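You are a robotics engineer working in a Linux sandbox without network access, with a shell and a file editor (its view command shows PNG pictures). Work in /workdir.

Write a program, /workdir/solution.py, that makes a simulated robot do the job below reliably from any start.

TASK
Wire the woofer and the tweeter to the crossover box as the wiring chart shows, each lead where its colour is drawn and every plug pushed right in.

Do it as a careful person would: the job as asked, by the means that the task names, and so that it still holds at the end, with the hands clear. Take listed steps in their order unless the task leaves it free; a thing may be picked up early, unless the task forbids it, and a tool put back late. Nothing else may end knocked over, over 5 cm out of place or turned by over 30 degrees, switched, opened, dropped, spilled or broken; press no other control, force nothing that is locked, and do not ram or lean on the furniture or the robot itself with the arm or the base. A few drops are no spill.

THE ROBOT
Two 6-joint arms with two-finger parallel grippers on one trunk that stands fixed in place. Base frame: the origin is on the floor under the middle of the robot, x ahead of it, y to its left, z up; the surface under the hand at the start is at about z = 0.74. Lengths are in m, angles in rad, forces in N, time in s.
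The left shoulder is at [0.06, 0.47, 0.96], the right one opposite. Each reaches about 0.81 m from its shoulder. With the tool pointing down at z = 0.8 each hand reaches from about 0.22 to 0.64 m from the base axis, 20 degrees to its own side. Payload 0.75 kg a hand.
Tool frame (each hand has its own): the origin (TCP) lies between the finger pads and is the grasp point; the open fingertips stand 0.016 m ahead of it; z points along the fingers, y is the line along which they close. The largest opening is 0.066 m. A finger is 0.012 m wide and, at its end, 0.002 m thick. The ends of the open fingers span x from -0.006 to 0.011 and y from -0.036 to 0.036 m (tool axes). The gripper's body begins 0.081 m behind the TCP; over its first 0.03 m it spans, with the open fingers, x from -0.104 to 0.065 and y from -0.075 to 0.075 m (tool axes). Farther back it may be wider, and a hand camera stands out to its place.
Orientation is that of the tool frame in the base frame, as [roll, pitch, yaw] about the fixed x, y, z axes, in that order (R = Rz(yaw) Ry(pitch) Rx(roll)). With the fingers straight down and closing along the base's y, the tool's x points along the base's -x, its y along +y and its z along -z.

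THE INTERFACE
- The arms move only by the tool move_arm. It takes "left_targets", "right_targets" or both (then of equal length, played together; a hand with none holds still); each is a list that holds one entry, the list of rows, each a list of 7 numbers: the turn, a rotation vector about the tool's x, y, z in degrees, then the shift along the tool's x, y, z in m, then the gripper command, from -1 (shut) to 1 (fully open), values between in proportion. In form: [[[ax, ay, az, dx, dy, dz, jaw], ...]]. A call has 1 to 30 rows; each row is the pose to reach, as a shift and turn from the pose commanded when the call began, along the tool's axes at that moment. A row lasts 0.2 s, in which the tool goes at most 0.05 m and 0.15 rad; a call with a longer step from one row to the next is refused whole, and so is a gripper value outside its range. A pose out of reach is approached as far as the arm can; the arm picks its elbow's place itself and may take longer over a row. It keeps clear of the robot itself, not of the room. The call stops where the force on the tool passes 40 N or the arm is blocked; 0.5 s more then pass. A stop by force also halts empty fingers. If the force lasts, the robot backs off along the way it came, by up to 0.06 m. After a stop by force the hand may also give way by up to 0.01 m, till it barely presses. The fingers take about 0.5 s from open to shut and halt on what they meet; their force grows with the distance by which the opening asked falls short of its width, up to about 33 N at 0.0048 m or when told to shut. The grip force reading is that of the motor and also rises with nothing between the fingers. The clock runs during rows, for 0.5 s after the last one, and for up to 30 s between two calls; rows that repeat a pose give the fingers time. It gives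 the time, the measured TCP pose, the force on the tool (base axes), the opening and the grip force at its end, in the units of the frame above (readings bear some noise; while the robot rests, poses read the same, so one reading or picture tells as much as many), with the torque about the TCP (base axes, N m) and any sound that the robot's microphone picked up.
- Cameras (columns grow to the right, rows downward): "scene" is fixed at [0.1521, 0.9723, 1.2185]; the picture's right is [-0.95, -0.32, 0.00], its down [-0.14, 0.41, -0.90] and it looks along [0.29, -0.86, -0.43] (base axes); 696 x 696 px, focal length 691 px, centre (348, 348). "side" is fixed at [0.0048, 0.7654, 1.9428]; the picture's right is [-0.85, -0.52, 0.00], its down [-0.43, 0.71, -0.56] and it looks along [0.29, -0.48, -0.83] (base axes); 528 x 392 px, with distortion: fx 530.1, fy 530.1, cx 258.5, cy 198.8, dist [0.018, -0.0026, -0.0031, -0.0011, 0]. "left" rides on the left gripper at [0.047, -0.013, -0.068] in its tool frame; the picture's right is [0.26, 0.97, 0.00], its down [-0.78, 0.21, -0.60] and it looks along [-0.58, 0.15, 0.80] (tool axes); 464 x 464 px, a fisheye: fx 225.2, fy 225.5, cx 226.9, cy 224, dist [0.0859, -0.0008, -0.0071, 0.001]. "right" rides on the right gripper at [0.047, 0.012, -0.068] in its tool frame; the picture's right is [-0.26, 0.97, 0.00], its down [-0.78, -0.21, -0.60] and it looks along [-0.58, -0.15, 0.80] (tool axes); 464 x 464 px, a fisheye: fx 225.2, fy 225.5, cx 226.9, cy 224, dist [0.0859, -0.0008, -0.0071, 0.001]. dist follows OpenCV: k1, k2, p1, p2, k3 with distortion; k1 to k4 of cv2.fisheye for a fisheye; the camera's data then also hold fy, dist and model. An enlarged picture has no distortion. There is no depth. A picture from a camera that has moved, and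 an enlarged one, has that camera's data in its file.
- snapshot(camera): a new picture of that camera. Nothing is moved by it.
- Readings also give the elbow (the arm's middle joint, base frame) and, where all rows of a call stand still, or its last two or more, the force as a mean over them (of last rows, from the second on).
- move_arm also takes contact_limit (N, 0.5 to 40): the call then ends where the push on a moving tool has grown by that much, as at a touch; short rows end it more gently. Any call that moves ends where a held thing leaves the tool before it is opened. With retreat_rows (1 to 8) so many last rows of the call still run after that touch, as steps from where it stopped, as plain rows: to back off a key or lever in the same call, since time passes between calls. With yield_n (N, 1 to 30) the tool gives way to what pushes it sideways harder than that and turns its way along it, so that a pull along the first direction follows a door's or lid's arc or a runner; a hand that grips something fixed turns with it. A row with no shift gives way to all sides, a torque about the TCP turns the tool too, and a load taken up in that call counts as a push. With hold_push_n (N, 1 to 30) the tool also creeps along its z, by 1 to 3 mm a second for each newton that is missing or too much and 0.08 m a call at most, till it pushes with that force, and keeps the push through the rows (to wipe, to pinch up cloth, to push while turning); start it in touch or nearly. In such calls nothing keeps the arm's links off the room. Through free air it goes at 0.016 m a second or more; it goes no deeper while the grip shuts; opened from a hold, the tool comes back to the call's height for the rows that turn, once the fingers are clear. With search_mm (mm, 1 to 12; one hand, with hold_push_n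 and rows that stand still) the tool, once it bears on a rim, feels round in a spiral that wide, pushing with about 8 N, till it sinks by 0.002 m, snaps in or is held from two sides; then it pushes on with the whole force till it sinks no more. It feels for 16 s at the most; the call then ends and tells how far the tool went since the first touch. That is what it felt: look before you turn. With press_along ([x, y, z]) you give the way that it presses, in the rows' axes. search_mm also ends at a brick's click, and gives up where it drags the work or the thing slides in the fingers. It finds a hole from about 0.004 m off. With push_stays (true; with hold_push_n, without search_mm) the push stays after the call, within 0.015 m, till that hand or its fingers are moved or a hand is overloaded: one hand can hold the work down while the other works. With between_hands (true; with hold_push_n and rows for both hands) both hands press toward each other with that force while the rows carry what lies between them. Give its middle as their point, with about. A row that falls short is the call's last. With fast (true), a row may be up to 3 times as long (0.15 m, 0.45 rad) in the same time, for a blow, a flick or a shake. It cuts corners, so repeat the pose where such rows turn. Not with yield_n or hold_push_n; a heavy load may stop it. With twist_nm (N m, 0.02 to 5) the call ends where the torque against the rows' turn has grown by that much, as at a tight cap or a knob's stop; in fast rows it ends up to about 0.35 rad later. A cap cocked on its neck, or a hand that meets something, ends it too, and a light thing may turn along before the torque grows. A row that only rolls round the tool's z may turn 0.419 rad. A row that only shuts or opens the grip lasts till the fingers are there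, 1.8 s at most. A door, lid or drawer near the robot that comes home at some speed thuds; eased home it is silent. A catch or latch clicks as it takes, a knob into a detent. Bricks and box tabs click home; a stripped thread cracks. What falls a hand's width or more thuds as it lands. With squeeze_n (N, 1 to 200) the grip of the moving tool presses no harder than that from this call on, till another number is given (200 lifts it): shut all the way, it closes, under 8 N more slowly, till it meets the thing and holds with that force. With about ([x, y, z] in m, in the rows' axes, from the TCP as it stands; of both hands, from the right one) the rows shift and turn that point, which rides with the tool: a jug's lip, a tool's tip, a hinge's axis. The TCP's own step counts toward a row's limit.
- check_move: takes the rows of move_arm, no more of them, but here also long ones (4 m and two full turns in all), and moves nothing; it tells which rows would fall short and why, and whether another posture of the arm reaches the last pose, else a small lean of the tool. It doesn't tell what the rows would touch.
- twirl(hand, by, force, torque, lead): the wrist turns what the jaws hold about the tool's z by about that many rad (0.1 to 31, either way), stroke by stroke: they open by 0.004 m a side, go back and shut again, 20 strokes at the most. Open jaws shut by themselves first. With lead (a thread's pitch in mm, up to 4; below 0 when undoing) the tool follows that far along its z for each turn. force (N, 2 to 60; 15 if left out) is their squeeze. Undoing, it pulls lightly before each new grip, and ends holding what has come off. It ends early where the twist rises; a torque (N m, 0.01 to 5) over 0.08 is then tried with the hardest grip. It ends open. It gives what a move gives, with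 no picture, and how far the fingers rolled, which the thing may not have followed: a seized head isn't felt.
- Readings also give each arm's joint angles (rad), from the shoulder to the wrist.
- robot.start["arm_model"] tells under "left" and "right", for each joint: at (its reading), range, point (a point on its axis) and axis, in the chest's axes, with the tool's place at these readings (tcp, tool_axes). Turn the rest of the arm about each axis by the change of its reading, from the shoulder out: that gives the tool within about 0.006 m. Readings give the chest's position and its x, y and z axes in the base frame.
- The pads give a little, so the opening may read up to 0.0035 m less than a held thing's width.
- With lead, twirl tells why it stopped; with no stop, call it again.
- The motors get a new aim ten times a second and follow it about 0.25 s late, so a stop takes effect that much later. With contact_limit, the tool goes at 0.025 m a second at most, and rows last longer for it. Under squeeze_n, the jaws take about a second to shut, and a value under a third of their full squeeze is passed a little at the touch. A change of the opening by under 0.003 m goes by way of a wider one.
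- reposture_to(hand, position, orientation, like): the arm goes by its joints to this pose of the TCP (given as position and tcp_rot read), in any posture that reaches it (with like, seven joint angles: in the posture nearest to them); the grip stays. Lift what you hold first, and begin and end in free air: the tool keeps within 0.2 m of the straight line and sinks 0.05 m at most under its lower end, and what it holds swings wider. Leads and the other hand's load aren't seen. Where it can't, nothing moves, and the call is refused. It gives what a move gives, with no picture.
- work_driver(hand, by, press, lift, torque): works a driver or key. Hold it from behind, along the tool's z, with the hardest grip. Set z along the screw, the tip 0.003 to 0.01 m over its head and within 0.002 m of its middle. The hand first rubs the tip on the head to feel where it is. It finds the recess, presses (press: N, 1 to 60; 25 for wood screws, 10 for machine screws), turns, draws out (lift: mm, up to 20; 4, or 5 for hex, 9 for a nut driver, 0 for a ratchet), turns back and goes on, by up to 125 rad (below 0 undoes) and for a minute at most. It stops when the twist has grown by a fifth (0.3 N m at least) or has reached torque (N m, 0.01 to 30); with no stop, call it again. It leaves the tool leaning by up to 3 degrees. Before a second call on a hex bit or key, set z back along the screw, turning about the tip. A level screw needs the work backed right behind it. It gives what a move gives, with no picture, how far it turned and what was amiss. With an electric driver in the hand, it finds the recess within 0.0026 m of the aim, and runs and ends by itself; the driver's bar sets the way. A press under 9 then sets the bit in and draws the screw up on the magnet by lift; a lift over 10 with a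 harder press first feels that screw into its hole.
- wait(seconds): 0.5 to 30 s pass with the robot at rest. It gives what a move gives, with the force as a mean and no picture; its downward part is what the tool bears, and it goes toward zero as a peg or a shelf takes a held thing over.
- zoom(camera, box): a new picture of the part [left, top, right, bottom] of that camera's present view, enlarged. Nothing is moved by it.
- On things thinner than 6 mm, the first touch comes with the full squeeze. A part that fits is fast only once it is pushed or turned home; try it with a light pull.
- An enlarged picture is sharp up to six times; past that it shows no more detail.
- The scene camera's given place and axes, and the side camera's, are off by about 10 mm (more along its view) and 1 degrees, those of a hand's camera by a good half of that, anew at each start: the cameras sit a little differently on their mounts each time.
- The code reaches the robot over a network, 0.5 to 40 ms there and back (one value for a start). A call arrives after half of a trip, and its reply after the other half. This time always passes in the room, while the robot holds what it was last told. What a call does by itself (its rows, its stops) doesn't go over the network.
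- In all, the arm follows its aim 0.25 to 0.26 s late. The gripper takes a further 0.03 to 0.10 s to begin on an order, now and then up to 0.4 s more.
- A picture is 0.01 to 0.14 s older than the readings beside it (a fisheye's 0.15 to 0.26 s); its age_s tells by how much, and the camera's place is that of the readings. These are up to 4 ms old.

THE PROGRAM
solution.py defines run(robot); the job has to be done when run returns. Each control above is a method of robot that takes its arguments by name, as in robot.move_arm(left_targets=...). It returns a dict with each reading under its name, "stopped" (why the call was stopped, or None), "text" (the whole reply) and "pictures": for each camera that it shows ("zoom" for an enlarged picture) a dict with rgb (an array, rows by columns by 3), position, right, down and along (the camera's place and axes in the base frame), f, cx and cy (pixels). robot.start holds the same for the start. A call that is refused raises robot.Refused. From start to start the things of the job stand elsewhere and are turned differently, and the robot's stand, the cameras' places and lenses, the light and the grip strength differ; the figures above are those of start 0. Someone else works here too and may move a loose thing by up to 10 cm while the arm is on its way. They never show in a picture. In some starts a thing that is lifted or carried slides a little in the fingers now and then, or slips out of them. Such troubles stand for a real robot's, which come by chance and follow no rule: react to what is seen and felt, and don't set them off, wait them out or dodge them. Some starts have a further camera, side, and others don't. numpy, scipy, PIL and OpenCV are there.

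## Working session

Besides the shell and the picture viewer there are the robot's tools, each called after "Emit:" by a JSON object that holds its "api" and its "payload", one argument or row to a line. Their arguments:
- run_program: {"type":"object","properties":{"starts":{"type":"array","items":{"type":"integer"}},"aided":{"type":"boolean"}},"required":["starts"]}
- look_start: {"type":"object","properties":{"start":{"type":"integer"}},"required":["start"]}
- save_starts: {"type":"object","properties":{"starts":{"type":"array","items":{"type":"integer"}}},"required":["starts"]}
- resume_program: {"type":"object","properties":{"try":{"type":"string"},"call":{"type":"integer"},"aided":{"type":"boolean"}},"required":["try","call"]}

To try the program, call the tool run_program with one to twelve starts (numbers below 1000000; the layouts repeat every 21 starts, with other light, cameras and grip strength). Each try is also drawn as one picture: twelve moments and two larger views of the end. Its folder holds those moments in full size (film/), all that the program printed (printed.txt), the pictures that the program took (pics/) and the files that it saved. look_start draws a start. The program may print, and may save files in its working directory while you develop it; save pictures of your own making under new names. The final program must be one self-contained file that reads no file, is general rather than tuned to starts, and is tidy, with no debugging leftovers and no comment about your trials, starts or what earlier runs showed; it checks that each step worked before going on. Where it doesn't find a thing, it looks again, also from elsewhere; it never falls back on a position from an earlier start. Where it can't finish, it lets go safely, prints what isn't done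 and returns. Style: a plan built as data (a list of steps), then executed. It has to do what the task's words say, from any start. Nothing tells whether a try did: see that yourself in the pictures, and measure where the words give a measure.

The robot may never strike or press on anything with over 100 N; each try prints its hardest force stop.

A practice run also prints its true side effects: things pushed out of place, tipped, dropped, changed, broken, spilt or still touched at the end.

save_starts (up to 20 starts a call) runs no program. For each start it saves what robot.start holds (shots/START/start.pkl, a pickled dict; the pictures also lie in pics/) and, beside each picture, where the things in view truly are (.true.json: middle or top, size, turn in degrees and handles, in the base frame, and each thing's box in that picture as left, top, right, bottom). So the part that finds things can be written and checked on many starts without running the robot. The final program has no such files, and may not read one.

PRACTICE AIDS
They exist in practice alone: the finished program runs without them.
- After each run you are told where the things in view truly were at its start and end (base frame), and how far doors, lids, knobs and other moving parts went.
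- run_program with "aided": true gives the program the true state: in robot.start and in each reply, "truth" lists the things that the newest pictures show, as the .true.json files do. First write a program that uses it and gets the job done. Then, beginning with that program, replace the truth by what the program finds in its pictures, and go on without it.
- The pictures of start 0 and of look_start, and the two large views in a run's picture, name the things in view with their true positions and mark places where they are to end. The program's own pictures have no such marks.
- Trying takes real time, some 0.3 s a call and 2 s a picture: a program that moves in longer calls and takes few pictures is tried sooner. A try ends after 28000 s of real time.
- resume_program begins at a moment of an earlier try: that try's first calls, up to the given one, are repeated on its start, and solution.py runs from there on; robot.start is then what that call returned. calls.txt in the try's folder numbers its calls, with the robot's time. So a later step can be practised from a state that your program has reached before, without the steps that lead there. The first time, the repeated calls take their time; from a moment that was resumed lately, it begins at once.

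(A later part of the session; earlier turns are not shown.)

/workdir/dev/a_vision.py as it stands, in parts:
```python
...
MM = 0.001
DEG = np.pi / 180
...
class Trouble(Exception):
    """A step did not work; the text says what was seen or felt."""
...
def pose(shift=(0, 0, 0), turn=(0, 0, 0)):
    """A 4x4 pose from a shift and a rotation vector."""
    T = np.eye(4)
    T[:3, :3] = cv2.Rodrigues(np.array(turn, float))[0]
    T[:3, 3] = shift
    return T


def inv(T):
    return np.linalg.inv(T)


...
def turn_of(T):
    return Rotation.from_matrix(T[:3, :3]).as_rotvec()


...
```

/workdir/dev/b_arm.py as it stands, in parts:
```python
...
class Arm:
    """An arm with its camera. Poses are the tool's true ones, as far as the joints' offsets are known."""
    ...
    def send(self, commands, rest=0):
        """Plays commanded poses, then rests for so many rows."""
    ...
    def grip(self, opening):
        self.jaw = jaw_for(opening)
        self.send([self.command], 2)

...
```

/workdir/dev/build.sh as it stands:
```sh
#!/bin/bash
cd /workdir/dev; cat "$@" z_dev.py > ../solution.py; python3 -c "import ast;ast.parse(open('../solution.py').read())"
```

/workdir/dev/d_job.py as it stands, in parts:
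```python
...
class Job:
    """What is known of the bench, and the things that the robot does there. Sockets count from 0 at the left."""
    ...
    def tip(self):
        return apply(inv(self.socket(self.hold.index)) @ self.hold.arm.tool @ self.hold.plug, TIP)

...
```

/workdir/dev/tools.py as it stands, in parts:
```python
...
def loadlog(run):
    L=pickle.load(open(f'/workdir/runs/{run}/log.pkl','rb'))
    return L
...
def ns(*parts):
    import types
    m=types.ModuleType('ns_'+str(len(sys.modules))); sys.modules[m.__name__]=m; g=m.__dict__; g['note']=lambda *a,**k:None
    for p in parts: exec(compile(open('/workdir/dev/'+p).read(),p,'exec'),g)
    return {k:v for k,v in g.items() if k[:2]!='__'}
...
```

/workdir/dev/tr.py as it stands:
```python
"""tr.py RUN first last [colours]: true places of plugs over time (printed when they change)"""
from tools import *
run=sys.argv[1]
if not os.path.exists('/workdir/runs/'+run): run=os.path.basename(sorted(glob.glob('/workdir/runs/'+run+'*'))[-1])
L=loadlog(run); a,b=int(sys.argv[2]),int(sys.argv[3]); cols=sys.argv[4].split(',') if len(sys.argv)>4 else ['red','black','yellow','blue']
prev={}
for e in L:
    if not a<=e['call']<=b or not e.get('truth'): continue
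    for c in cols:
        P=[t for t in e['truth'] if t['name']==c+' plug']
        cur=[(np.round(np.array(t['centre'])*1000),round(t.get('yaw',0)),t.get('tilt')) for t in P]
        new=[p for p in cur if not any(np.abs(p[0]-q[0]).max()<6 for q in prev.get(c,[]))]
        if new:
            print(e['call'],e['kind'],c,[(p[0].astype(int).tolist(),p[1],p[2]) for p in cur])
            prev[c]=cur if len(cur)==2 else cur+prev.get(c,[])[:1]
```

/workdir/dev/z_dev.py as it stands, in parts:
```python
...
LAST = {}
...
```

View /workdir/runs/026_start131/film.png

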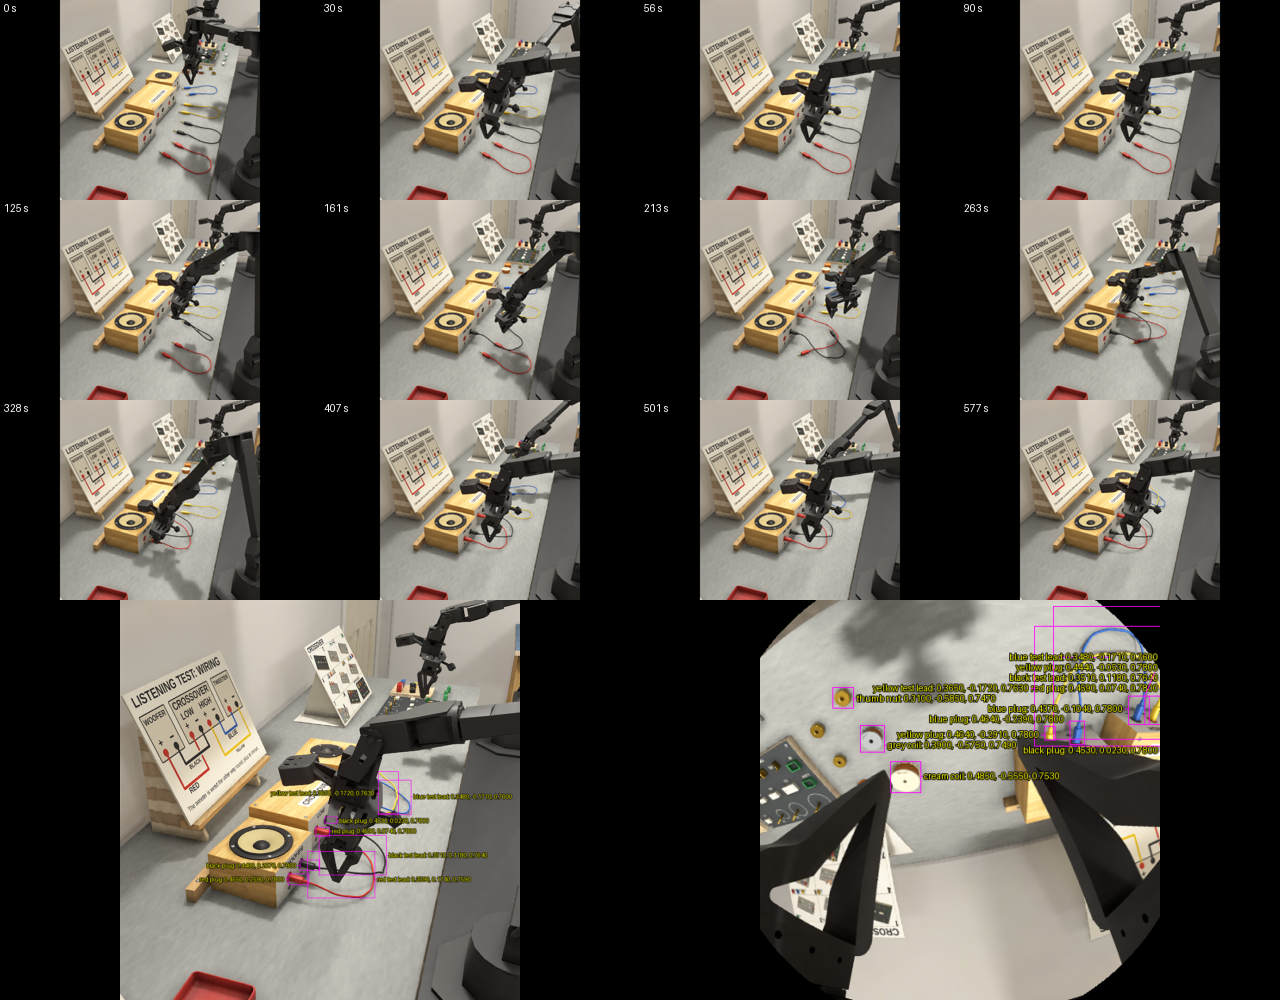

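```bash
cd /workdir; cat runs/0{1,2}[0-9]_*/printed.txt | grep -v "^All eight\|^belief\|^$" | sed -E 's/^[^:]*: //; s/(red|black|yellow|blue|left|right) //g; s/[0-9]+/N/g' | cut -c1-110 | sort | uniq -c | sort -rn | head -40; cd dev; head -c 1500 x_exp3.py; head -c 600 x_exp2.py
```

```text
     60 not all plugs are in sight
     35 no hand can take the plug as it lies
     34 a lead pulls at the plug
     21 the plug is not where it lay
     21 the arm stopped in row N (hand): the force on the tool passed its limit at N N (the readings are from after th
     17 the arm fell short
     15 the plug is not in the socket woofer -
     13 the socket tweeter + is not in sight
     13 the socket LOW + is not in sight
     12 the socket woofer + is not in sight
     11 the plug is not in the socket LOW -
     11 N.N is not a number from -N to N
     10 the plug has slid too far in the fingers
      9 the socket HIGH + is not in sight
      9 the hand bears on something
      8 the fingers do not get round the plug
      6 the plug is not in the socket HIGH -
      5 the plug could not be made out
      5 N.N
      4 the hand is held down
      4 the arm stopped in row N (hand): the held thing the tool; the commanded pose is now the measuone
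      4 [N.N, N.N, N.N]
      3 the plug does not show between the fingers as it should
      3 the fingers have missed the plug
      3 the arm stopped in row N (hand): the arm was blocked; the commanded pose is now the measuone
      3 N [ N.N -N.N -N.N] [ N.N -N.N -N.N] [-N.N, N.N, N.N] None [([N.N, N.N, N.N], -N.N, N), ([N.N, N.N, N.N], -N.N,
      2 the socket tweeter - is not in sight
      2 the plugs for tweeter -
      2 push [N.N -N.N -N.N] [-N.N  N.  -N.N] [-N.N   N.N   N.N] None [([N.N, N.N, N.N], -N.N, N), ([N.N, N.N, N.N], -
      2 push [N.N -N.N -N.N] [ N.N  N.N -N.N] [-N.N   N.N   N.N] None [([N.N, N.N, N.N], -N.N, N), ([N.N, N.N, N.N], -
      2 push [N.N  N.N -N.N] [N.N N.N N.N] [-N.N   N.N   N.N] None [([N.N, N.N, N.N], -N.N, N), ([N.N, N.N, N.N], -N.N
      2 [-N.N, N.N, N.N]
      2 [-N.N, -N.N, N.N]
      2 N [N.N  N.N -N.N] [ N.N  N.N -N.N] [-N.N   N.N   N.N] None [([N.N, N.N, N.N], -N.N, N), ([N.N, N.N, N.N], -N.N
      2 N [ N.N  N.N -N.N] [N.N N.N N.N] [-N.N, N.N, -N.N] None [([N.N, N.N, N.N], -N.N, N), ([N.N, N.N, N.N], -N.N, N
      1 up [N.N  N.N N.N] [-N.N -N.N  N.N] [-N.N -N.N -N.N] None [([N.N, N.N, N.N], -N.N, N), ([N.N, N.N, N.N], -N.N, 
      1 up [N.N  N.  N.N] [-N.N -N.N -N.N] [-N.N  N.N -N.N] None [([N.N, N.N, N.N], -N.N, N), ([N.N, N.N, N.N], -N.N, 
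      1 the socket HIGH - is not in sight
      1 the plugs for woofer -, LOW -
      1 the plugs for woofer -


def run(robot):
    job = resumed(robot)
    arm, held, index = job.arms[0], STATE["held"], 3
    arm.jaw = -1.0

    def at(x, y=0, z=0):
        return job.socket(index) @ pose((x - PIN, y, z)) @ inv(held)

    def tip():
        return apply(inv(job.socket(index)) @ arm.tool @ held, (PIN, 0, 0)) / MM

    def report(what, look=False):
        if look:
            arm.look(job.socket(index)[:3, 3], 0.07)
        truth = [(t["centre"], t["yaw"], t["tilt"]) for t in arm.reply["truth"] if "crossover box" in t["name"] or ("plug" in t["name"] and t["centre"][2] > 0.76)]
        print(what, tip(), turn_of(inv(job.socket(index)) @ arm.tool @ held) / DEG, np.array(arm.reply.get("left_mean force", arm.reply["left_wrist_force"])), arm.reply["stopped"] and "STOP", truth)

    arm.go(at(0.002, 0, 0.066), pace=0.015)
    job.sight_pair(arm, index, 0.004, 0.11, held)
    held = job.check_hold(arm, "black", held)
    arm.go(at(-0.01, 0, 0.06), at(-0.03, 0, 0), at(-0.02), pace=0.012)
    report("far")
    for x in (-14, -9, -5, -2, 1, 4, 7):
        arm.go(at(x * MM, 0, 1.0 * MM), pace=0.003, rest=1)
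        report(x)
    along = (arm.tool[:3, :3].T @ job.socket(index)[:3, 0]).tolist()
    sag, heading = arm.sag.copy(), arm.heading.copy()
    for push in (5, 8, 10, 12, 14, 16):
        arm.send([], 8, hold_push_n=push, press_along=along, yield_n=1)
        report(push)
    arm.send([], 3)
    report("still")
    arm.command = arm.forward(arm.read + arm.sag + arm.heading * arm.friction)[0

def run(robot):
    job = Job(robot)
    job.calibrate_cameras(); job.find_boxes(); job.find_wiring(); job.find_leads()
    print(job.chart, {c: len(v) for c, v in job.loose.items()})
    for index, k in ((3, 1), (4, 0)):
        colour = job.chart[index]
        plug = sorted(job.loose[colour], key=lambda T: -T[1, 3])[k]
        cost, arm, pitch, lean = job.best_hold(plug, index)
        print(colour, cost, arm.side, pitch / DEG, lean / DEG)
        job.use(arm)
        held = job.take(arm, colour, plug, pitch)

        def at(x, y=0, z=0):
            return job.socket(index) @ pose((x - P
```

```bash
cd /workdir; grep -l "held thing" runs/*/printed.txt; grep -h "held thing" runs/*/printed.txt | cut -c1-200; cd dev; cat > t44.py <<'E'
"""slides of the plug in the fingers between two looks"""
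from tools import *
g=ns('a_vision.py'); globals().update(g)
A=[]
for run in sorted(sum((glob.glob('/workdir/runs/'+p+'_*') for p in sys.argv[1:]),[])):
    name=os.path.basename(run); L=loadlog(name); prev=None
    for e in L:
        if e['kind']=='hold': prev=None
        if e['kind']=='fit' and e['what']=='hold':
            if prev is not None:
                d=inv(prev)@e['held']; A.append(np.r_[d[:3,3]*1000,turn_of(d)/DEG])
                if np.abs(A[-1][:3]).max()>1.5 or abs(A[-1][4])>9: print(name,e['call'],A[-1].round(1),round(e['share'],2))
            prev=e['held']
print(len(A),np.percentile(np.abs(A),[50,90,99,100],axis=0).round(1))
E
python3 t44.py 017 018 020 021 026
```

```text
runs/015_start27/printed.txt
runs/016_start27/printed.txt
runs/019_start57/printed.txt
the blue plug in HIGH -: the right arm stopped in row 3 (right hand): the held thing left the tool; the commanded pose is now the measured one
the yellow plug in tweeter -: the right arm stopped in row 3 (right hand): the held thing left the tool; the commanded pose is now the measured one
the yellow plug in tweeter -: the right arm stopped in row 3 (right hand): the held thing left the tool; the commanded pose is now the measured one
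letting go: the right arm stopped in row 9 (right hand): the held thing left the tool; the commanded pose is now the measured one
018_start44 326 [ -2.9  -0.2  -2.6  -0.4 -13.6   0. ] 1.0
020_start107 302 [-2.2 -0.3  0.4 -3.6 -0.6  0.3] 1.0
021_start125 153 [-1.1 -0.4  1.8 -2.7  1.2  0.3] 0.95
026_start135 244 [ 2.3 -0.  -0.9  0.9 -0.2 -0.3] 0.91
026_start146 199 [-1.1 -0.4  1.8 -3.2  1.5  0.2] 0.97
448 [[ 0.1  0.   0.1  0.4  0.2  0.1]
 [ 0.3  0.1  0.3  1.   0.7  0.4]
 [ 1.3  0.3  0.9  3.1  3.8  0.7]
 [ 2.9  0.4  2.6  7.5 13.6  1.2]]
```

```bash
cd /workdir/dev; mkdir -p old/026; cp a_vision.py b_arm.py c_bench.py d_job.py old/026/; cat > x_exp7.py <<'E'


_ws, _put_in, _go = Job.wiring_steps, Job.put_in, Arm.go
EXP = dict(count=None)


def wiring_steps(self):
    EXP["rng"] = rng = np.random.default_rng(int(self.pairs[0][1, 3] * 1e6))
    order = rng.permutation(8)
    EXP.update(job=self, todo={int(i): ("drop" if k < 3 else "slide") for k, i in enumerate(order[:6])})
    return _ws(self)


def put_in(self):
    EXP["kind"] = EXP["todo"].pop(self.hold.index, None)
    EXP["count"] = int(EXP["rng"].integers(1, 13)) if EXP["kind"] else None
    try:
        _put_in(self)
    finally:
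        EXP["count"] = None


def go(self, *a, **k):
    _go(self, *a, **k)
    if EXP["count"] is not None and EXP["job"].hold:
        EXP["count"] -= 1
        if EXP["count"] == 0:
            EXP["count"], job, rng = None, EXP["job"], EXP["rng"]
            if EXP["kind"] == "drop":
                print("drop", job.hold.index, (job.tip() * 1000).round(), "call", LAST["n"])
                self.grip(0.02)
                self.send([self.command], 3)
                self.jaw = -1.0
                raise Trouble("the held thing left the tool")
            d, p = rng.uniform(-4, 4, 2) * MM * (1, 0.4), rng.uniform(-8, 8) * DEG
            print("slide", job.hold.index, (job.tip() * 1000).round(), (d * 1000).round(1), round(p / DEG), "call", LAST["n"])
            job.hold.plug = job.hold.plug @ pose((d[0], 0, d[1]), (0, p, 0))


Job.wiring_steps, Job.put_in, Arm.go = wiring_steps, put_in, go
E
./build.sh a_vision.py b_arm.py c_bench.py d_job.py x_exp7.py
```

```text
(no output)
```

Emit:
{"api": "run_program", "payload": {
  "starts": [126,127,132,136,137,139,141,145],
  "aided": true
}}

```text
start 126: the program ran to its end; ended at 652 s after 495 calls; force stops 0; side effects: none; picture: runs/027_start126/film.png
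truly, at the start (base frame, m): red test lead middle [0.346, 0.389, 0.743]; red plug middle [0.413, 0.482, 0.746], turned -56.0 degrees; red plug middle [0.457, 0.415, 0.746], turned -56.0 degrees; black test lead middle [0.321, 0.172, 0.743]; black plug middle [0.385, 0.268, 0.746], turned -54.0 degrees; black plug middle [0.432, 0.203, 0.746], turned -54.0 degrees; yellow test lead middle [0.337, 0.053, 0.743]; yellow plug middle [0.441, 0.101, 0.746], turned -85.0 degrees; yellow plug middle [0.447, 0.022, 0.746], turned -85.0 degrees; blue test lead middle [0.26, -0.128, 0.742]; blue plug middle [0.357, -0.067, 0.746], turned -78.0 degrees; blue plug middle [0.374, -0.145, 0.746], turned -78.0 degrees; tweeter test box middle [0.597, -0.122, 0.784], turned -89.0 degrees; crossover box middle [0.573, 0.135, 0.782], turned -90.0 degrees; woofer test box middle [0.595, 0.369, 0.784], turned -86.0 degrees
truly, at the end (base frame, m): red test lead middle [0.403, 0.314, 0.76]; red plug middle [0.508, 0.389, 0.78], turned -87.0 degrees; red plug middle [0.506, 0.238, 0.78], turned -95.0 degrees; black test lead middle [0.403, 0.265, 0.759]; black plug middle [0.511, 0.337, 0.78], turned -86.0 degrees; black plug middle [0.501, 0.187, 0.78], turned -95.0 degrees; yellow test lead middle [0.422, -0.019, 0.759]; yellow plug middle [0.494, 0.111, 0.78], turned -95.0 degrees; yellow plug middle [0.511, -0.148, 0.78], turned -90.0 degrees; blue test lead middle [0.399, -0.02, 0.759]; blue plug middle [0.49, 0.059, 0.78], turned -95.0 degrees; blue plug middle [0.511, -0.096, 0.78], turned -90.0 degrees; thumb nut middle [0.36, -0.435, 0.747], turned -90.0 degrees; thumb nut middle [0.39, -0.51, 0.747], turned -90.0 degrees; grey coil middle [0.44, -0.425, 0.749], turned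 -65.0 degrees; thumb nut middle [0.46, -0.51, 0.747], turned -90.0 degrees
slide 3 [-14.   0.   0.] [3.  1.2] 8 call 100
drop 2 [-9.  0.  0.] call 161
the red plug in LOW +: the held thing left the tool
drop 0 [-55.  30.  74.] call 229
the red plug in woofer +: the held thing left the tool
drop 4 [ 3.  1. 75.] call 291
the yellow plug in HIGH +: the held thing left the tool
slide 5 [-13.   0.   0.] [-2.3 -1.2] -6 call 408
slide 6 [-35.  -0.  75.] [ 3.9 -1.2] 5 call 459
All eight plugs are right in.

start 127: the program ran to its end; ended at 677 s after 501 calls; force stops 0; side effects: none; picture: runs/027_start127/film.png
truly, at the start (base frame, m): red test lead middle [0.306, 0.188, 0.743]; red plug middle [0.399, 0.24, 0.746], turned -81.0 degrees; red plug middle [0.427, 0.166, 0.746], turned -85.0 degrees; black test lead middle [0.311, 0.172, 0.744]; black plug middle [0.423, 0.202, 0.746], turned -98.0 degrees; black plug middle [0.413, 0.121, 0.746], turned -95.0 degrees; yellow test lead middle [0.301, -0.121, 0.743]; yellow plug middle [0.391, -0.049, 0.746], turned -72.0 degrees; yellow plug middle [0.416, -0.125, 0.746], turned -72.0 degrees; blue test lead middle [0.283, -0.309, 0.743]; blue plug middle [0.364, -0.227, 0.746], turned -65.0 degrees; blue plug middle [0.397, -0.3, 0.746], turned -65.0 degrees; crossover box middle [0.546, -0.009, 0.782], turned -89.0 degrees; tweeter test box middle [0.532, -0.273, 0.784], turned -94.0 degrees; woofer test box middle [0.548, 0.228, 0.784], turned -92.0 degrees
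truly, at the end (base frame, m): red test lead middle [0.364, 0.147, 0.765]; red plug middle [0.463, 0.256, 0.78], turned -91.0 degrees; red plug middle [0.458, 0.079, 0.78], turned -89.0 degrees; black test lead middle [0.362, 0.121, 0.765]; black plug middle [0.461, 0.204, 0.78], turned -92.0 degrees; black plug middle [0.459, 0.027, 0.78], turned -89.0 degrees; yellow test lead middle [0.364, -0.166, 0.761]; yellow plug middle [0.461, -0.049, 0.78], turned -89.0 degrees; yellow plug middle [0.444, -0.293, 0.78], turned -94.0 degrees; blue test lead middle [0.353, -0.166, 0.757]; blue plug middle [0.462, -0.101, 0.78], turned -89.0 degrees; blue plug middle [0.448, -0.241, 0.78], turned -94.0 degrees; thumb nut middle [0.31, -0.585, 0.747], turned -90.0 degrees; grey coil middle [0.39, -0.575, 0.749], turned -65.0 degrees; new diaphragm middle [0.335, 0.605, 0.748], turned -98.0 degrees; cream coil middle [0.485, -0.555, 0.753], turned -105.0 degrees
drop 0 [-2. -0. -0.] call 71
the red plug in woofer +: the held thing left the tool
slide 1 [-4. -1.  0.] [ 1.5 -0.4] -5 call 181
drop 3 [-59.  53. -31.] call 221
the black plug in LOW -: the held thing left the tool
slide 4 [-10.  -1.   1.] [ 3.4 -0.2] -6 call 300
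drop 5 [-20.  -0.   1.] call 359
the blue plug in HIGH -: the held thing left the tool
slide 7 [-57. 105.  75.] [-1.5 -0.6] 6 call 463
All eight plugs are right in.

start 132: the program ran to its end; ended at 747 s after 525 calls; force stops 0; side effects: none; picture: runs/027_start132/film.png
truly, at the start (base frame, m): red test lead middle [0.354, 0.295, 0.745]; red plug middle [0.432, 0.381, 0.746], turned -65.0 degrees; red plug middle [0.467, 0.309, 0.746], turned -61.0 degrees; black test lead middle [0.362, 0.241, 0.743]; black plug middle [0.477, 0.236, 0.746], turned -112.0 degrees; black plug middle [0.446, 0.163, 0.746], turned -113.0 degrees; yellow test lead middle [0.366, 0.015, 0.743]; yellow plug middle [0.475, 0.05, 0.746], turned -93.0 degrees; yellow plug middle [0.472, -0.03, 0.746], turned -93.0 degrees; blue test lead middle [0.366, -0.144, 0.743]; blue plug middle [0.468, -0.09, 0.746], turned -82.0 degrees; blue plug middle [0.479, -0.169, 0.746], turned -82.0 degrees; woofer test box middle [0.63, 0.39, 0.784], turned -91.0 degrees; crossover box middle [0.65, 0.135, 0.782], turned -90.0 degrees
truly, at the end (base frame, m): red test lead middle [0.46, 0.324, 0.755]; red plug middle [0.544, 0.416, 0.78], turned -90.0 degrees; red plug middle [0.564, 0.225, 0.78], turned -90.0 degrees; black test lead middle [0.457, 0.266, 0.759]; black plug middle [0.544, 0.364, 0.78], turned -90.0 degrees; black plug middle [0.564, 0.173, 0.78], turned -90.0 degrees; yellow test lead middle [0.471, -0.023, 0.762]; yellow plug middle [0.564, 0.097, 0.78], turned -90.0 degrees; yellow plug middle [0.556, -0.149, 0.78], turned -95.0 degrees; blue test lead middle [0.46, -0.042, 0.764]; blue plug middle [0.564, 0.045, 0.78], turned -90.0 degrees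; blue plug middle [0.56, -0.097, 0.78], turned -95.0 degrees; thumb nut middle [0.41, -0.435, 0.747], turned -90.0 degrees; thumb nut middle [0.44, -0.51, 0.747], turned -90.0 degrees; grey coil middle [0.49, -0.425, 0.749], turned -65.0 degrees; thumb nut middle [0.51, -0.51, 0.747], turned -90.0 degrees
slide 0 [ 0. -1. -0.] [-0.7  0. ] -6 call 82
drop 1 [-14.   1.  -1.] call 120
the black plug in woofer -: the held thing left the tool
drop 2 [-120.   95.   74.] call 179
the red plug in LOW +: the held thing left the tool
drop 3 [-9.  1.  0.] call 251
the black plug in LOW -: the held thing left the tool
slide 5 [-14.  -1.   1.] [-1.1  1.1] 2 call 406
slide 6 [ 2. -1. 79.] [ 3.9 -1.5] 0 call 444
All eight plugs are right in.

start 136: the program ran to its end; ended at 671 s after 490 calls; force stops 0; side effects: none; picture: runs/027_start136/film.png
truly, at the start (base frame, m): red test lead middle [0.24, 0.198, 0.741]; red plug middle [0.35, 0.233, 0.746], turned -93.0 degrees; red plug middle [0.346, 0.153, 0.746], turned -93.0 degrees; black test lead middle [0.303, 0.105, 0.743]; black plug middle [0.424, 0.113, 0.746], turned -116.0 degrees; black plug middle [0.389, 0.041, 0.746], turned -116.0 degrees; yellow test lead middle [0.313, -0.079, 0.743]; yellow plug middle [0.422, -0.042, 0.746], turned -91.0 degrees; yellow plug middle [0.42, -0.122, 0.746], turned -91.0 degrees; blue test lead middle [0.36, -0.209, 0.743]; blue plug middle [0.469, -0.171, 0.746], turned -91.0 degrees; blue plug middle [0.467, -0.251, 0.746], turned -91.0 degrees; woofer test box middle [0.572, 0.217, 0.784], turned -89.0 degrees; tweeter test box middle [0.59, -0.289, 0.784], turned -91.0 degrees; crossover box middle [0.592, -0.027, 0.782], turned -90.0 degrees
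truly, at the end (base frame, m): red test lead middle [0.397, 0.147, 0.759]; red plug middle [0.486, 0.242, 0.78], turned -89.0 degrees; red plug middle [0.506, 0.063, 0.78], turned -90.0 degrees; black test lead middle [0.398, 0.086, 0.76]; black plug middle [0.486, 0.19, 0.78], turned -89.0 degrees; black plug middle [0.506, 0.011, 0.78], turned -90.0 degrees; yellow test lead middle [0.416, -0.184, 0.765]; yellow plug middle [0.507, -0.066, 0.78], turned -89.0 degrees; yellow plug middle [0.504, -0.312, 0.78], turned -92.0 degrees; blue test lead middle [0.412, -0.178, 0.765]; blue plug middle [0.507, -0.117, 0.78], turned -90.0 degrees; blue plug middle [0.505, -0.261, 0.78], turned -91.0 degrees; thumb nut middle [0.36, -0.585, 0.747], turned -90.0 degrees; new diaphragm middle [0.385, 0.605, 0.748], turned -98.0 degrees; grey coil middle [0.44, -0.575, 0.749], turned -65.0 degrees; thumb nut middle [0.39, -0.66, 0.747], turned -90.0 degrees
drop 1 [-92. -69.  77.] call 57
the black plug in woofer -: the held thing left the tool
slide 2 [-13.  -0.   1.] [-0.1 -0. ] -5 call 128
drop 3 [-20.   2.  -1.] call 226
the black plug in LOW -: the held thing left the tool
slide 0 [-151.   39.   74.] [-3.6 -1.4] 4 call 292
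drop 7 [-109.  186.   42.] call 374
the yellow plug in tweeter -: the held thing left the tool
slide 5 [-14.   0.   1.] [-2.2 -0.4] 6 call 446
All eight plugs are right in.

start 137: the program ran to its end; ended at 662 s after 482 calls; force stops 0; side effects: none; picture: runs/027_start137/film.png
truly, at the start (base frame, m): red test lead middle [0.383, 0.411, 0.743]; red plug middle [0.497, 0.399, 0.746], turned -116.0 degrees; red plug middle [0.462, 0.328, 0.746], turned -116.0 degrees; black test lead middle [0.309, 0.139, 0.743]; black plug middle [0.42, 0.108, 0.746], turned -126.0 degrees; black plug middle [0.373, 0.044, 0.746], turned -126.0 degrees; yellow test lead middle [0.332, -0.132, 0.743]; yellow plug middle [0.425, -0.064, 0.746], turned -74.0 degrees; yellow plug middle [0.446, -0.142, 0.746], turned -74.0 degrees; blue test lead middle [0.27, -0.262, 0.743]; blue plug middle [0.344, -0.173, 0.746], turned -60.0 degrees; blue plug middle [0.383, -0.244, 0.746], turned -61.0 degrees; woofer test box middle [0.585, 0.262, 0.784], turned -89.0 degrees; crossover box middle [0.591, 0.022, 0.782], turned -91.0 degrees; tweeter test box middle [0.589, -0.229, 0.784], turned -89.0 degrees
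truly, at the end (base frame, m): red test lead middle [0.402, 0.198, 0.761]; red plug middle [0.499, 0.286, 0.78], turned -89.0 degrees; red plug middle [0.507, 0.114, 0.78], turned -91.0 degrees; black test lead middle [0.402, 0.149, 0.759]; black plug middle [0.499, 0.234, 0.78], turned -89.0 degrees; black plug middle [0.506, 0.062, 0.78], turned -91.0 degrees; yellow test lead middle [0.417, -0.135, 0.758]; yellow plug middle [0.504, -0.014, 0.78], turned -91.0 degrees; yellow plug middle [0.503, -0.256, 0.78], turned -89.0 degrees; blue test lead middle [0.399, -0.134, 0.76]; blue plug middle [0.503, -0.066, 0.78], turned -91.0 degrees; blue plug middle [0.502, -0.204, 0.78], turned -89.0 degrees; thumb nut middle [0.36, -0.535, 0.747], turned -90.0 degrees; grey coil middle [0.44, -0.525, 0.749], turned -65.0 degrees; thumb nut middle [0.39, -0.61, 0.747], turned -90.0 degrees; cream coil middle [0.535, -0.505, 0.753], turned -105.0 degrees
drop 1 [-52. -29.  76.] call 61
the black plug in woofer -: the held thing left the tool
slide 2 [-35.   1.  75.] [-3.5 -1.1] 0 call 128
slide 0 [-41.   9.  75.] [3.7 0.8] 2 call 171
slide 3 [-10.   1.   0.] [-0.7 -0.2] 0 call 220
drop 5 [-111. -111.   73.] call 339
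the blue plug in HIGH -: the held thing left the tool
drop 6 [-9.  0. -0.] call 413
the blue plug in tweeter +: the held thing left the tool
All eight plugs are right in.

start 139: the program ran to its end; ended at 1153 s after 759 calls; force stops 0; side effects: none; picture: runs/027_start139/film.png
truly, at the start (base frame, m): red test lead middle [0.283, 0.229, 0.743]; red plug middle [0.377, 0.295, 0.746], turned -75.0 degrees; red plug middle [0.397, 0.218, 0.746], turned -75.0 degrees; black test lead middle [0.324, 0.026, 0.744]; black plug middle [0.397, 0.115, 0.746], turned -58.0 degrees; black plug middle [0.431, 0.056, 0.746], turned -55.0 degrees; yellow test lead middle [0.341, -0.081, 0.744]; yellow plug middle [0.435, -0.023, 0.746], turned -82.0 degrees; yellow plug middle [0.458, -0.098, 0.746], turned -78.0 degrees; blue test lead middle [0.255, -0.135, 0.742]; blue plug middle [0.357, -0.08, 0.746], turned -78.0 degrees; blue plug middle [0.367, -0.158, 0.746], turned -82.0 degrees; woofer test box middle [0.59, 0.289, 0.784], turned -83.0 degrees; tweeter test box middle [0.575, -0.218, 0.784], turned -90.0 degrees; crossover box middle [0.588, 0.024, 0.782], turned -87.0 degrees
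truly, at the end (base frame, m): red test lead middle [0.409, 0.204, 0.759]; red plug middle [0.501, 0.303, 0.78], turned -82.0 degrees; red plug middle [0.514, 0.119, 0.78], turned -92.0 degrees; black test lead middle [0.46, 0.136, 0.79]; black plug middle [0.507, 0.252, 0.78], turned -83.0 degrees; black plug middle [0.513, 0.067, 0.78], turned -92.0 degrees; yellow test lead middle [0.41, -0.124, 0.764]; yellow plug middle [0.511, -0.009, 0.78], turned -91.0 degrees; yellow plug middle [0.49, -0.245, 0.78], turned -90.0 degrees; blue test lead middle [0.396, -0.121, 0.76]; blue plug middle [0.509, -0.061, 0.78], turned -92.0 degrees; blue plug middle [0.489, -0.193, 0.78], turned -90.0 degrees; thumb nut middle [0.36, -0.535, 0.747], turned -90.0 degrees; grey coil middle [0.44, -0.525, 0.749], turned -65.0 degrees; thumb nut middle [0.39, -0.61, 0.747], turned -90.0 degrees; new diaphragm middle [0.385, 0.655, 0.748], turned -98.0 degrees
drop 1 [-14.  -0.   0.] call 65
the black plug in woofer -: the held thing left the tool
the red plug in LOW +: a lead pulls at the red plug
the red plug in LOW +: the red plug is not right in the socket LOW +
the red plug in LOW +: the red plug is not right in the socket LOW +
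the black plug in LOW -: the left arm fell short
the black plug in LOW -: the left arm fell short
the black plug in LOW -: the left arm fell short
the black plug in LOW -: the left arm fell short
slide 0 [ 1.  1. 73.] [-1.1 -0.5] -5 call 438
drop 6 [-9. -1. -0.] call 488
the blue plug in tweeter +: the held thing left the tool
slide 7 [-5.  0. -1.] [-2.4  1.1] 3 call 606
drop 5 [-20.  -0.  -0.] call 651
the blue plug in HIGH -: the held thing left the tool
slide 3 [-13.  -1.   1.] [-0.1  1.1] 4 call 728
All eight plugs are right in.

start 141: the program ran to its end; ended at 1794 s after 1062 calls; force stops 0; side effects: none; picture: runs/027_start141/film.png
truly, at the start (base frame, m): red test lead middle [0.314, 0.176, 0.743]; red plug middle [0.406, 0.245, 0.746], turned -74.0 degrees; red plug middle [0.429, 0.168, 0.746], turned -74.0 degrees; black test lead middle [0.292, -0.039, 0.744]; black plug middle [0.38, 0.038, 0.746], turned -68.0 degrees; black plug middle [0.405, -0.039, 0.746], turned -70.0 degrees; yellow test lead middle [0.328, -0.123, 0.743]; yellow plug middle [0.443, -0.11, 0.746], turned -104.0 degrees; yellow plug middle [0.423, -0.188, 0.746], turned -104.0 degrees; blue test lead middle [0.332, -0.408, 0.743]; blue plug middle [0.427, -0.343, 0.746], turned -76.0 degrees; blue plug middle [0.446, -0.421, 0.746], turned -76.0 degrees; crossover box middle [0.588, -0.054, 0.782], turned -87.0 degrees; woofer test box middle [0.58, 0.182, 0.784], turned -90.0 degrees; tweeter test box middle [0.582, -0.321, 0.784], turned -95.0 degrees
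truly, at the end (base frame, m): red test lead middle [0.396, 0.117, 0.761]; red plug middle [0.494, 0.208, 0.78], turned -90.0 degrees; red plug middle [0.498, 0.032, 0.78], turned -87.0 degrees; black test lead middle [0.398, 0.067, 0.758]; black plug middle [0.494, 0.156, 0.78], turned -90.0 degrees; black plug middle [0.501, -0.02, 0.78], turned -87.0 degrees; yellow test lead middle [0.41, -0.214, 0.759]; yellow plug middle [0.504, -0.096, 0.78], turned -87.0 degrees; yellow plug middle [0.494, -0.339, 0.78], turned -95.0 degrees; blue test lead middle [0.368, -0.177, 0.752]; blue plug middle [0.507, -0.148, 0.78], turned -87.0 degrees; blue plug middle [0.406, -0.301, 0.746], turned -141.0 degrees; new diaphragm middle [0.385, 0.555, 0.748], turned -98.0 degrees; thumb nut middle [0.36, -0.635, 0.747], turned -90.0 degrees; grey coil middle [0.44, -0.625, 0.749], turned -65.0 degrees; reject tray middle [0.525, 0.535, 0.752], turned -90.0 degrees
drop 2 [-2. -1.  1.] call 76
the red plug in LOW +: the held thing left the tool
drop 0 [-20.  -2.   1.] call 190
the red plug in woofer +: the held thing left the tool
slide 3 [-52.   1.  73.] [ 3.2 -0.9] 1 call 255
slide 4 [-2. -0.  0.] [-1.4 -0.8] -4 call 304
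slide 5 [-63. -65.  76.] [-1.6  1.4] -5 call 353
drop 7 [-11.  -0.  -0.] call 404
the yellow plug in tweeter -: the held thing left the tool
the blue plug in tweeter +: not all blue plugs are in sight
the blue plug in tweeter +: not all blue plugs are in sight
the blue plug in tweeter +: not all blue plugs are in sight
the blue plug in tweeter +: not all blue plugs are in sight
the blue plug in tweeter +: not all blue plugs are in sight
the blue plug in tweeter +: not all blue plugs are in sight
the blue plug in tweeter +: not all blue plugs are in sight
the blue plug in tweeter +: not all blue plugs are in sight
the blue plug in tweeter +: not all blue plugs are in sight
the blue plug in tweeter +: not all blue plugs are in sight
the blue plug in tweeter +: not all blue plugs are in sight
the blue plug in tweeter +: not all blue plugs are in sight
Not done: the plugs for tweeter +

start 145: the program ran to its end; ended at 697 s after 504 calls; force stops 0; side effects: none; picture: runs/027_start145/film.png
truly, at the start (base frame, m): red test lead middle [0.284, 0.233, 0.743]; red plug middle [0.38, 0.296, 0.746], turned -77.0 degrees; red plug middle [0.397, 0.218, 0.746], turned -77.0 degrees; black test lead middle [0.337, 0.061, 0.743]; black plug middle [0.412, 0.148, 0.746], turned -61.0 degrees; black plug middle [0.45, 0.078, 0.746], turned -61.0 degrees; yellow test lead middle [0.323, -0.089, 0.743]; yellow plug middle [0.427, -0.041, 0.746], turned -86.0 degrees; yellow plug middle [0.433, -0.12, 0.746], turned -86.0 degrees; blue test lead middle [0.309, -0.231, 0.743]; blue plug middle [0.421, -0.257, 0.746], turned -124.0 degrees; blue plug middle [0.377, -0.323, 0.746], turned -123.0 degrees; tweeter test box middle [0.584, -0.265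, 0.784], turned -103.0 degrees; crossover box middle [0.576, -0.013, 0.782], turned -89.0 degrees
truly, at the end (base frame, m): red test lead middle [0.392, 0.156, 0.764]; red plug middle [0.501, 0.244, 0.78], turned -87.0 degrees; red plug middle [0.488, 0.076, 0.78], turned -89.0 degrees; black test lead middle [0.396, 0.108, 0.759]; black plug middle [0.503, 0.192, 0.78], turned -87.0 degrees; black plug middle [0.489, 0.024, 0.78], turned -89.0 degrees; yellow test lead middle [0.399, -0.156, 0.758]; yellow plug middle [0.491, -0.052, 0.78], turned -89.0 degrees; yellow plug middle [0.496, -0.272, 0.78], turned -103.0 degrees; blue test lead middle [0.396, -0.155, 0.759]; blue plug middle [0.492, -0.104, 0.78], turned -89.0 degrees; blue plug middle [0.507, -0.221, 0.78], turned -103.0 degrees; thumb nut middle [0.36, -0.585, 0.747], turned -90.0 degrees; grey coil middle [0.44, -0.575, 0.749], turned -65.0 degrees; new diaphragm middle [0.385, 0.605, 0.748], turned -98.0 degrees; thumb nut middle [0.39, -0.66, 0.747], turned -90.0 degrees
slide 3 [-5.  1. -0.] [2. 1.] 8 call 71
slide 2 [-2. -0.  0.] [ 3.1 -0.3] -1 call 129
drop 4 [ 2.  2. 75.] call 204
the yellow plug in HIGH +: the held thing left the tool
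drop 1 [-117.  -48.   73.] call 267
the black plug in woofer -: the held thing left the tool
drop 5 [ -96. -141.   74.] call 332
the blue plug in HIGH -: the held thing left the tool
slide 7 [-5.  0. -0.] [-1.4  1.3] 3 call 407
All eight plugs are right in.
```

```bash
cd /workdir/dev; python3 tl.py 027_start141 440 540 f | grep -v "run \|push \|tug" | cut -c1-200 | head -50; python3 tl.py 027_start139 60 420 | grep -v "tug" | cut -c1-170
```

```text
    455 pair 3  0.97 [ 0.3  0.1 -0.3  0.1 -0.   0. ]
    455 gap 7  0.97 [ 0.   0.   0.   1.8  0.1 -0.2]
455 t=603 the blue plug in tweeter +
    457 plugs []
    459 plugs []
    461 plugs []
    463 plugs []
    466 plugs []
    468 plugs []
    470 plugs []
    473 plugs [('blue', np.float64(0.71), array([ 405., -298.]), -51)]
    475 plugs []
    478 plugs []
    480 plugs []
    482 plugs []
    485 plugs []
    487 plugs []
    489 plugs [('blue', np.float64(0.53), array([ 406., -296.]), -48)]
    491 plugs []
    494 plugs []
    496 plugs []
    498 plugs []
    501 plugs [('blue', np.float64(0.71), array([ 405., -298.]), -51)]
    503 plugs []
    506 plugs []
    508 plugs []
    510 plugs []
    513 plugs [('blue', np.float64(0.62), array([ 406., -295.]), -52)]
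    515 plugs []
    517 plugs []
    520 plugs []
    522 plugs []
    524 plugs []
    527 plugs []
    529 plugs []
    531 plugs []
    533 plugs []
    536 plugs []
    538 plugs []
    540 plugs []
t 1794.4
    67 TROUBLE the black plug in woofer -: the held thing left the tool
70 t=128 the black plug in woofer -
    78 hold left cost 0.09 lean -0 pitch 16 skew 0 op 25 at [465. 243.] 37
    85 follow  black 0.69 [ 1.4 -0.4  0.5 -6.1  1.3  0. ]
    97-111 run->[-1.8  0.2 -0.2] push n=11 end [18.1 -0.1  0.2] F [-14.   2.   2.] minFx -14 owed 7.6
    116 gap 1  0.91 [-0.   0.2  0.1  3.7 -0.1  0.5]
116 t=195 the red plug in LOW +
    118 hold left cost 0.09 lean -0 pitch 16 skew 0 op 25 at [393. 218.] 15
    135 TROUBLE the red plug in LOW +: a lead pulls at the red plug
137 t=226 the red plug in LOW +
    139 hold left cost 0.09 lean -0 pitch 16 skew 0 op 25 at [350. 210.] 17
    160-177 run->[-2.3 -0.5  0.4] push n=14 end [32.   8.1  2.1] F [-10.   0.  -4.] minFx -19 owed 0.6
    182 pair 1  0.12 [ 3.1  5.1 -2.1 -0.  -0.   0.6]
    184 gap 2  0.79 [-2.2  0.2  0.   2.8  0.1 -0.8]
    187-198 run->[16.  -0.4  0.6] push n=8 end [25.4  0.   2.7] F [-22.   2.  -1.] minFx -22 owed 9.9
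    203 gap 2  0.80 [-2.6  0.2 -0.  26.5 -0.1 -0.4]
    206-218 run->[15.2  0.4  0.7] push n=9 end [25.2  0.   0.7] F [-25.   1.   1.] minFx -25 owed 12.8
    223 gap 2  0.86 [-2.6  0.3  0.  -1.6  0.2 -0.4]
    223 TROUBLE the red plug in LOW +: the red plug is not right in the socket LOW +
225 t=328 the red plug in LOW +
    227 gap 2  0.86 [-2.6  0.2  0.1 -1.6  0.1 -0.4]
    230-242 run->[16.4 -0.6  0.2] push n=9 end [24.1  0.1  0.9] F [-28.   1.   2.] minFx -28 owed 13.8
    247 gap 2  0.79 [-2.7  0.2  0.1 -1.4  0.2 -0.4]
    250-262 run->[14.7  0.8  0.2] push n=9 end [25.3 -0.1  0.5] F [-23.   0.   1.] minFx -23 owed 12.6
    267 gap 2  0.90 [-2.7  0.3  0.1 -2.1  0.2 -0.3]
    267 TROUBLE the red plug in LOW +: the red plug is not right in the socket LOW +
269 t=379 the red plug in LOW +
    271 gap 2  0.82 [-2.6  0.2  0.  12.3 -0.  -0.5]
    280 lay [438. 125. 780.] -> [460.  95.]
    288 hold left cost 0.09 lean -0 pitch 16 skew 0 op 25 at [458. 109.] 1
    307-321 run->[-0.3 -2.1  0.9] push n=11 end [18.2 -0.2 -0.3] F [-16.   3.   2.] minFx -16 owed 9.1
    326 gap 2  0.95 [ 0.  -0.   0.  -0.5  0.   0.2]
326 t=452 the black plug in LOW -
    407 TROUBLE the black plug in LOW -: the left arm fell short
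409 t=685 the black plug in LOW -
    410 TROUBLE the black plug in LOW -: the left arm fell short
412 t=688 the black plug in LOW -
    413 TROUBLE the black plug in LOW -: the left arm fell short
415 t=692 the black plug in LOW -
    416 TROUBLE the black plug in LOW -: the left arm fell short
418 t=696 the red plug in woofer +
    420 hold left cost 0.09 lean -0 pitch 16 skew 0 op 25 at [384. 288.] 66
t 1152.7
```

```bash
cd /workdir/dev; python3 show.py 027_start141 457:491 5 270; cp ../tmp/m.jpg ../tmp/m1.jpg; python3 tl.py 027_start139 326 416 f | cut -c1-200 | awk 'NR<14 || NR>36'; python3 tr.py 027_start139 116 420 black red | awk 'NR%4==1' | cut -c1-220 | head -30
```

```text
16 pictures
    326 pair 1  1.00 [ 0.1 -0.2 -0.  -0.1 -0.  -0. ]
    326 gap 2  0.95 [ 0.  -0.   0.  -0.5  0.   0.2]
326 t=452 the black plug in LOW -
    328 plugs [('black', np.float64(0.43), array([423., 102.]), 1), ('black', np.float64(0.51), array([525.,  78.]), -91), ('black', np.float64(0.53), array([525.,  78.]), -91), ('yellow', np.float64(
    330 plugs [('black', np.float64(0.52), array([415., 102.]), -147)]
    333 plugs [('black', np.float64(0.48), array([254., -67.]), 3), ('black', np.float64(0.45), array([352.,  96.]), 157)]
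    336 plugs [('black', np.float64(0.5), array([417., 103.]), -154)]
    339 plugs []
    342 plugs [('black', np.float64(0.47), array([428., 106.]), 166)]
    345 plugs []
    348 plugs [('black', np.float64(0.46), array([330.,  27.]), -107), ('black', np.float64(0.39), array([346., 104.]), 98)]
    350 plugs [('black', np.float64(0.59), array([417., 103.]), 24)]
    353 plugs [('black', np.float64(0.67), array([416., 104.]), 26)]
415 t=692 the black plug in LOW -
    416 TROUBLE the black plug in LOW -: the left arm fell short
t 1152.7
116 look black [([508, 252, 780], -82, 91), ([481, 48, 747], -98, 85)]
148 send black [([507, 251, 780], -82, 90), ([411, 123, 748], -92, 81)]
153 send black [([507, 252, 780], -82, 89), ([428, 128, 755], -117, 61)]
158 send black [([507, 252, 780], -82, 90), ([482, 98, 748], -77, 83)]
285 send black [([507, 251, 780], -82, 90), ([492, 84, 748], -76, 87)]
301 send black [([507, 252, 780], -82, 90), ([408, 106, 766], -154, 26)]
```

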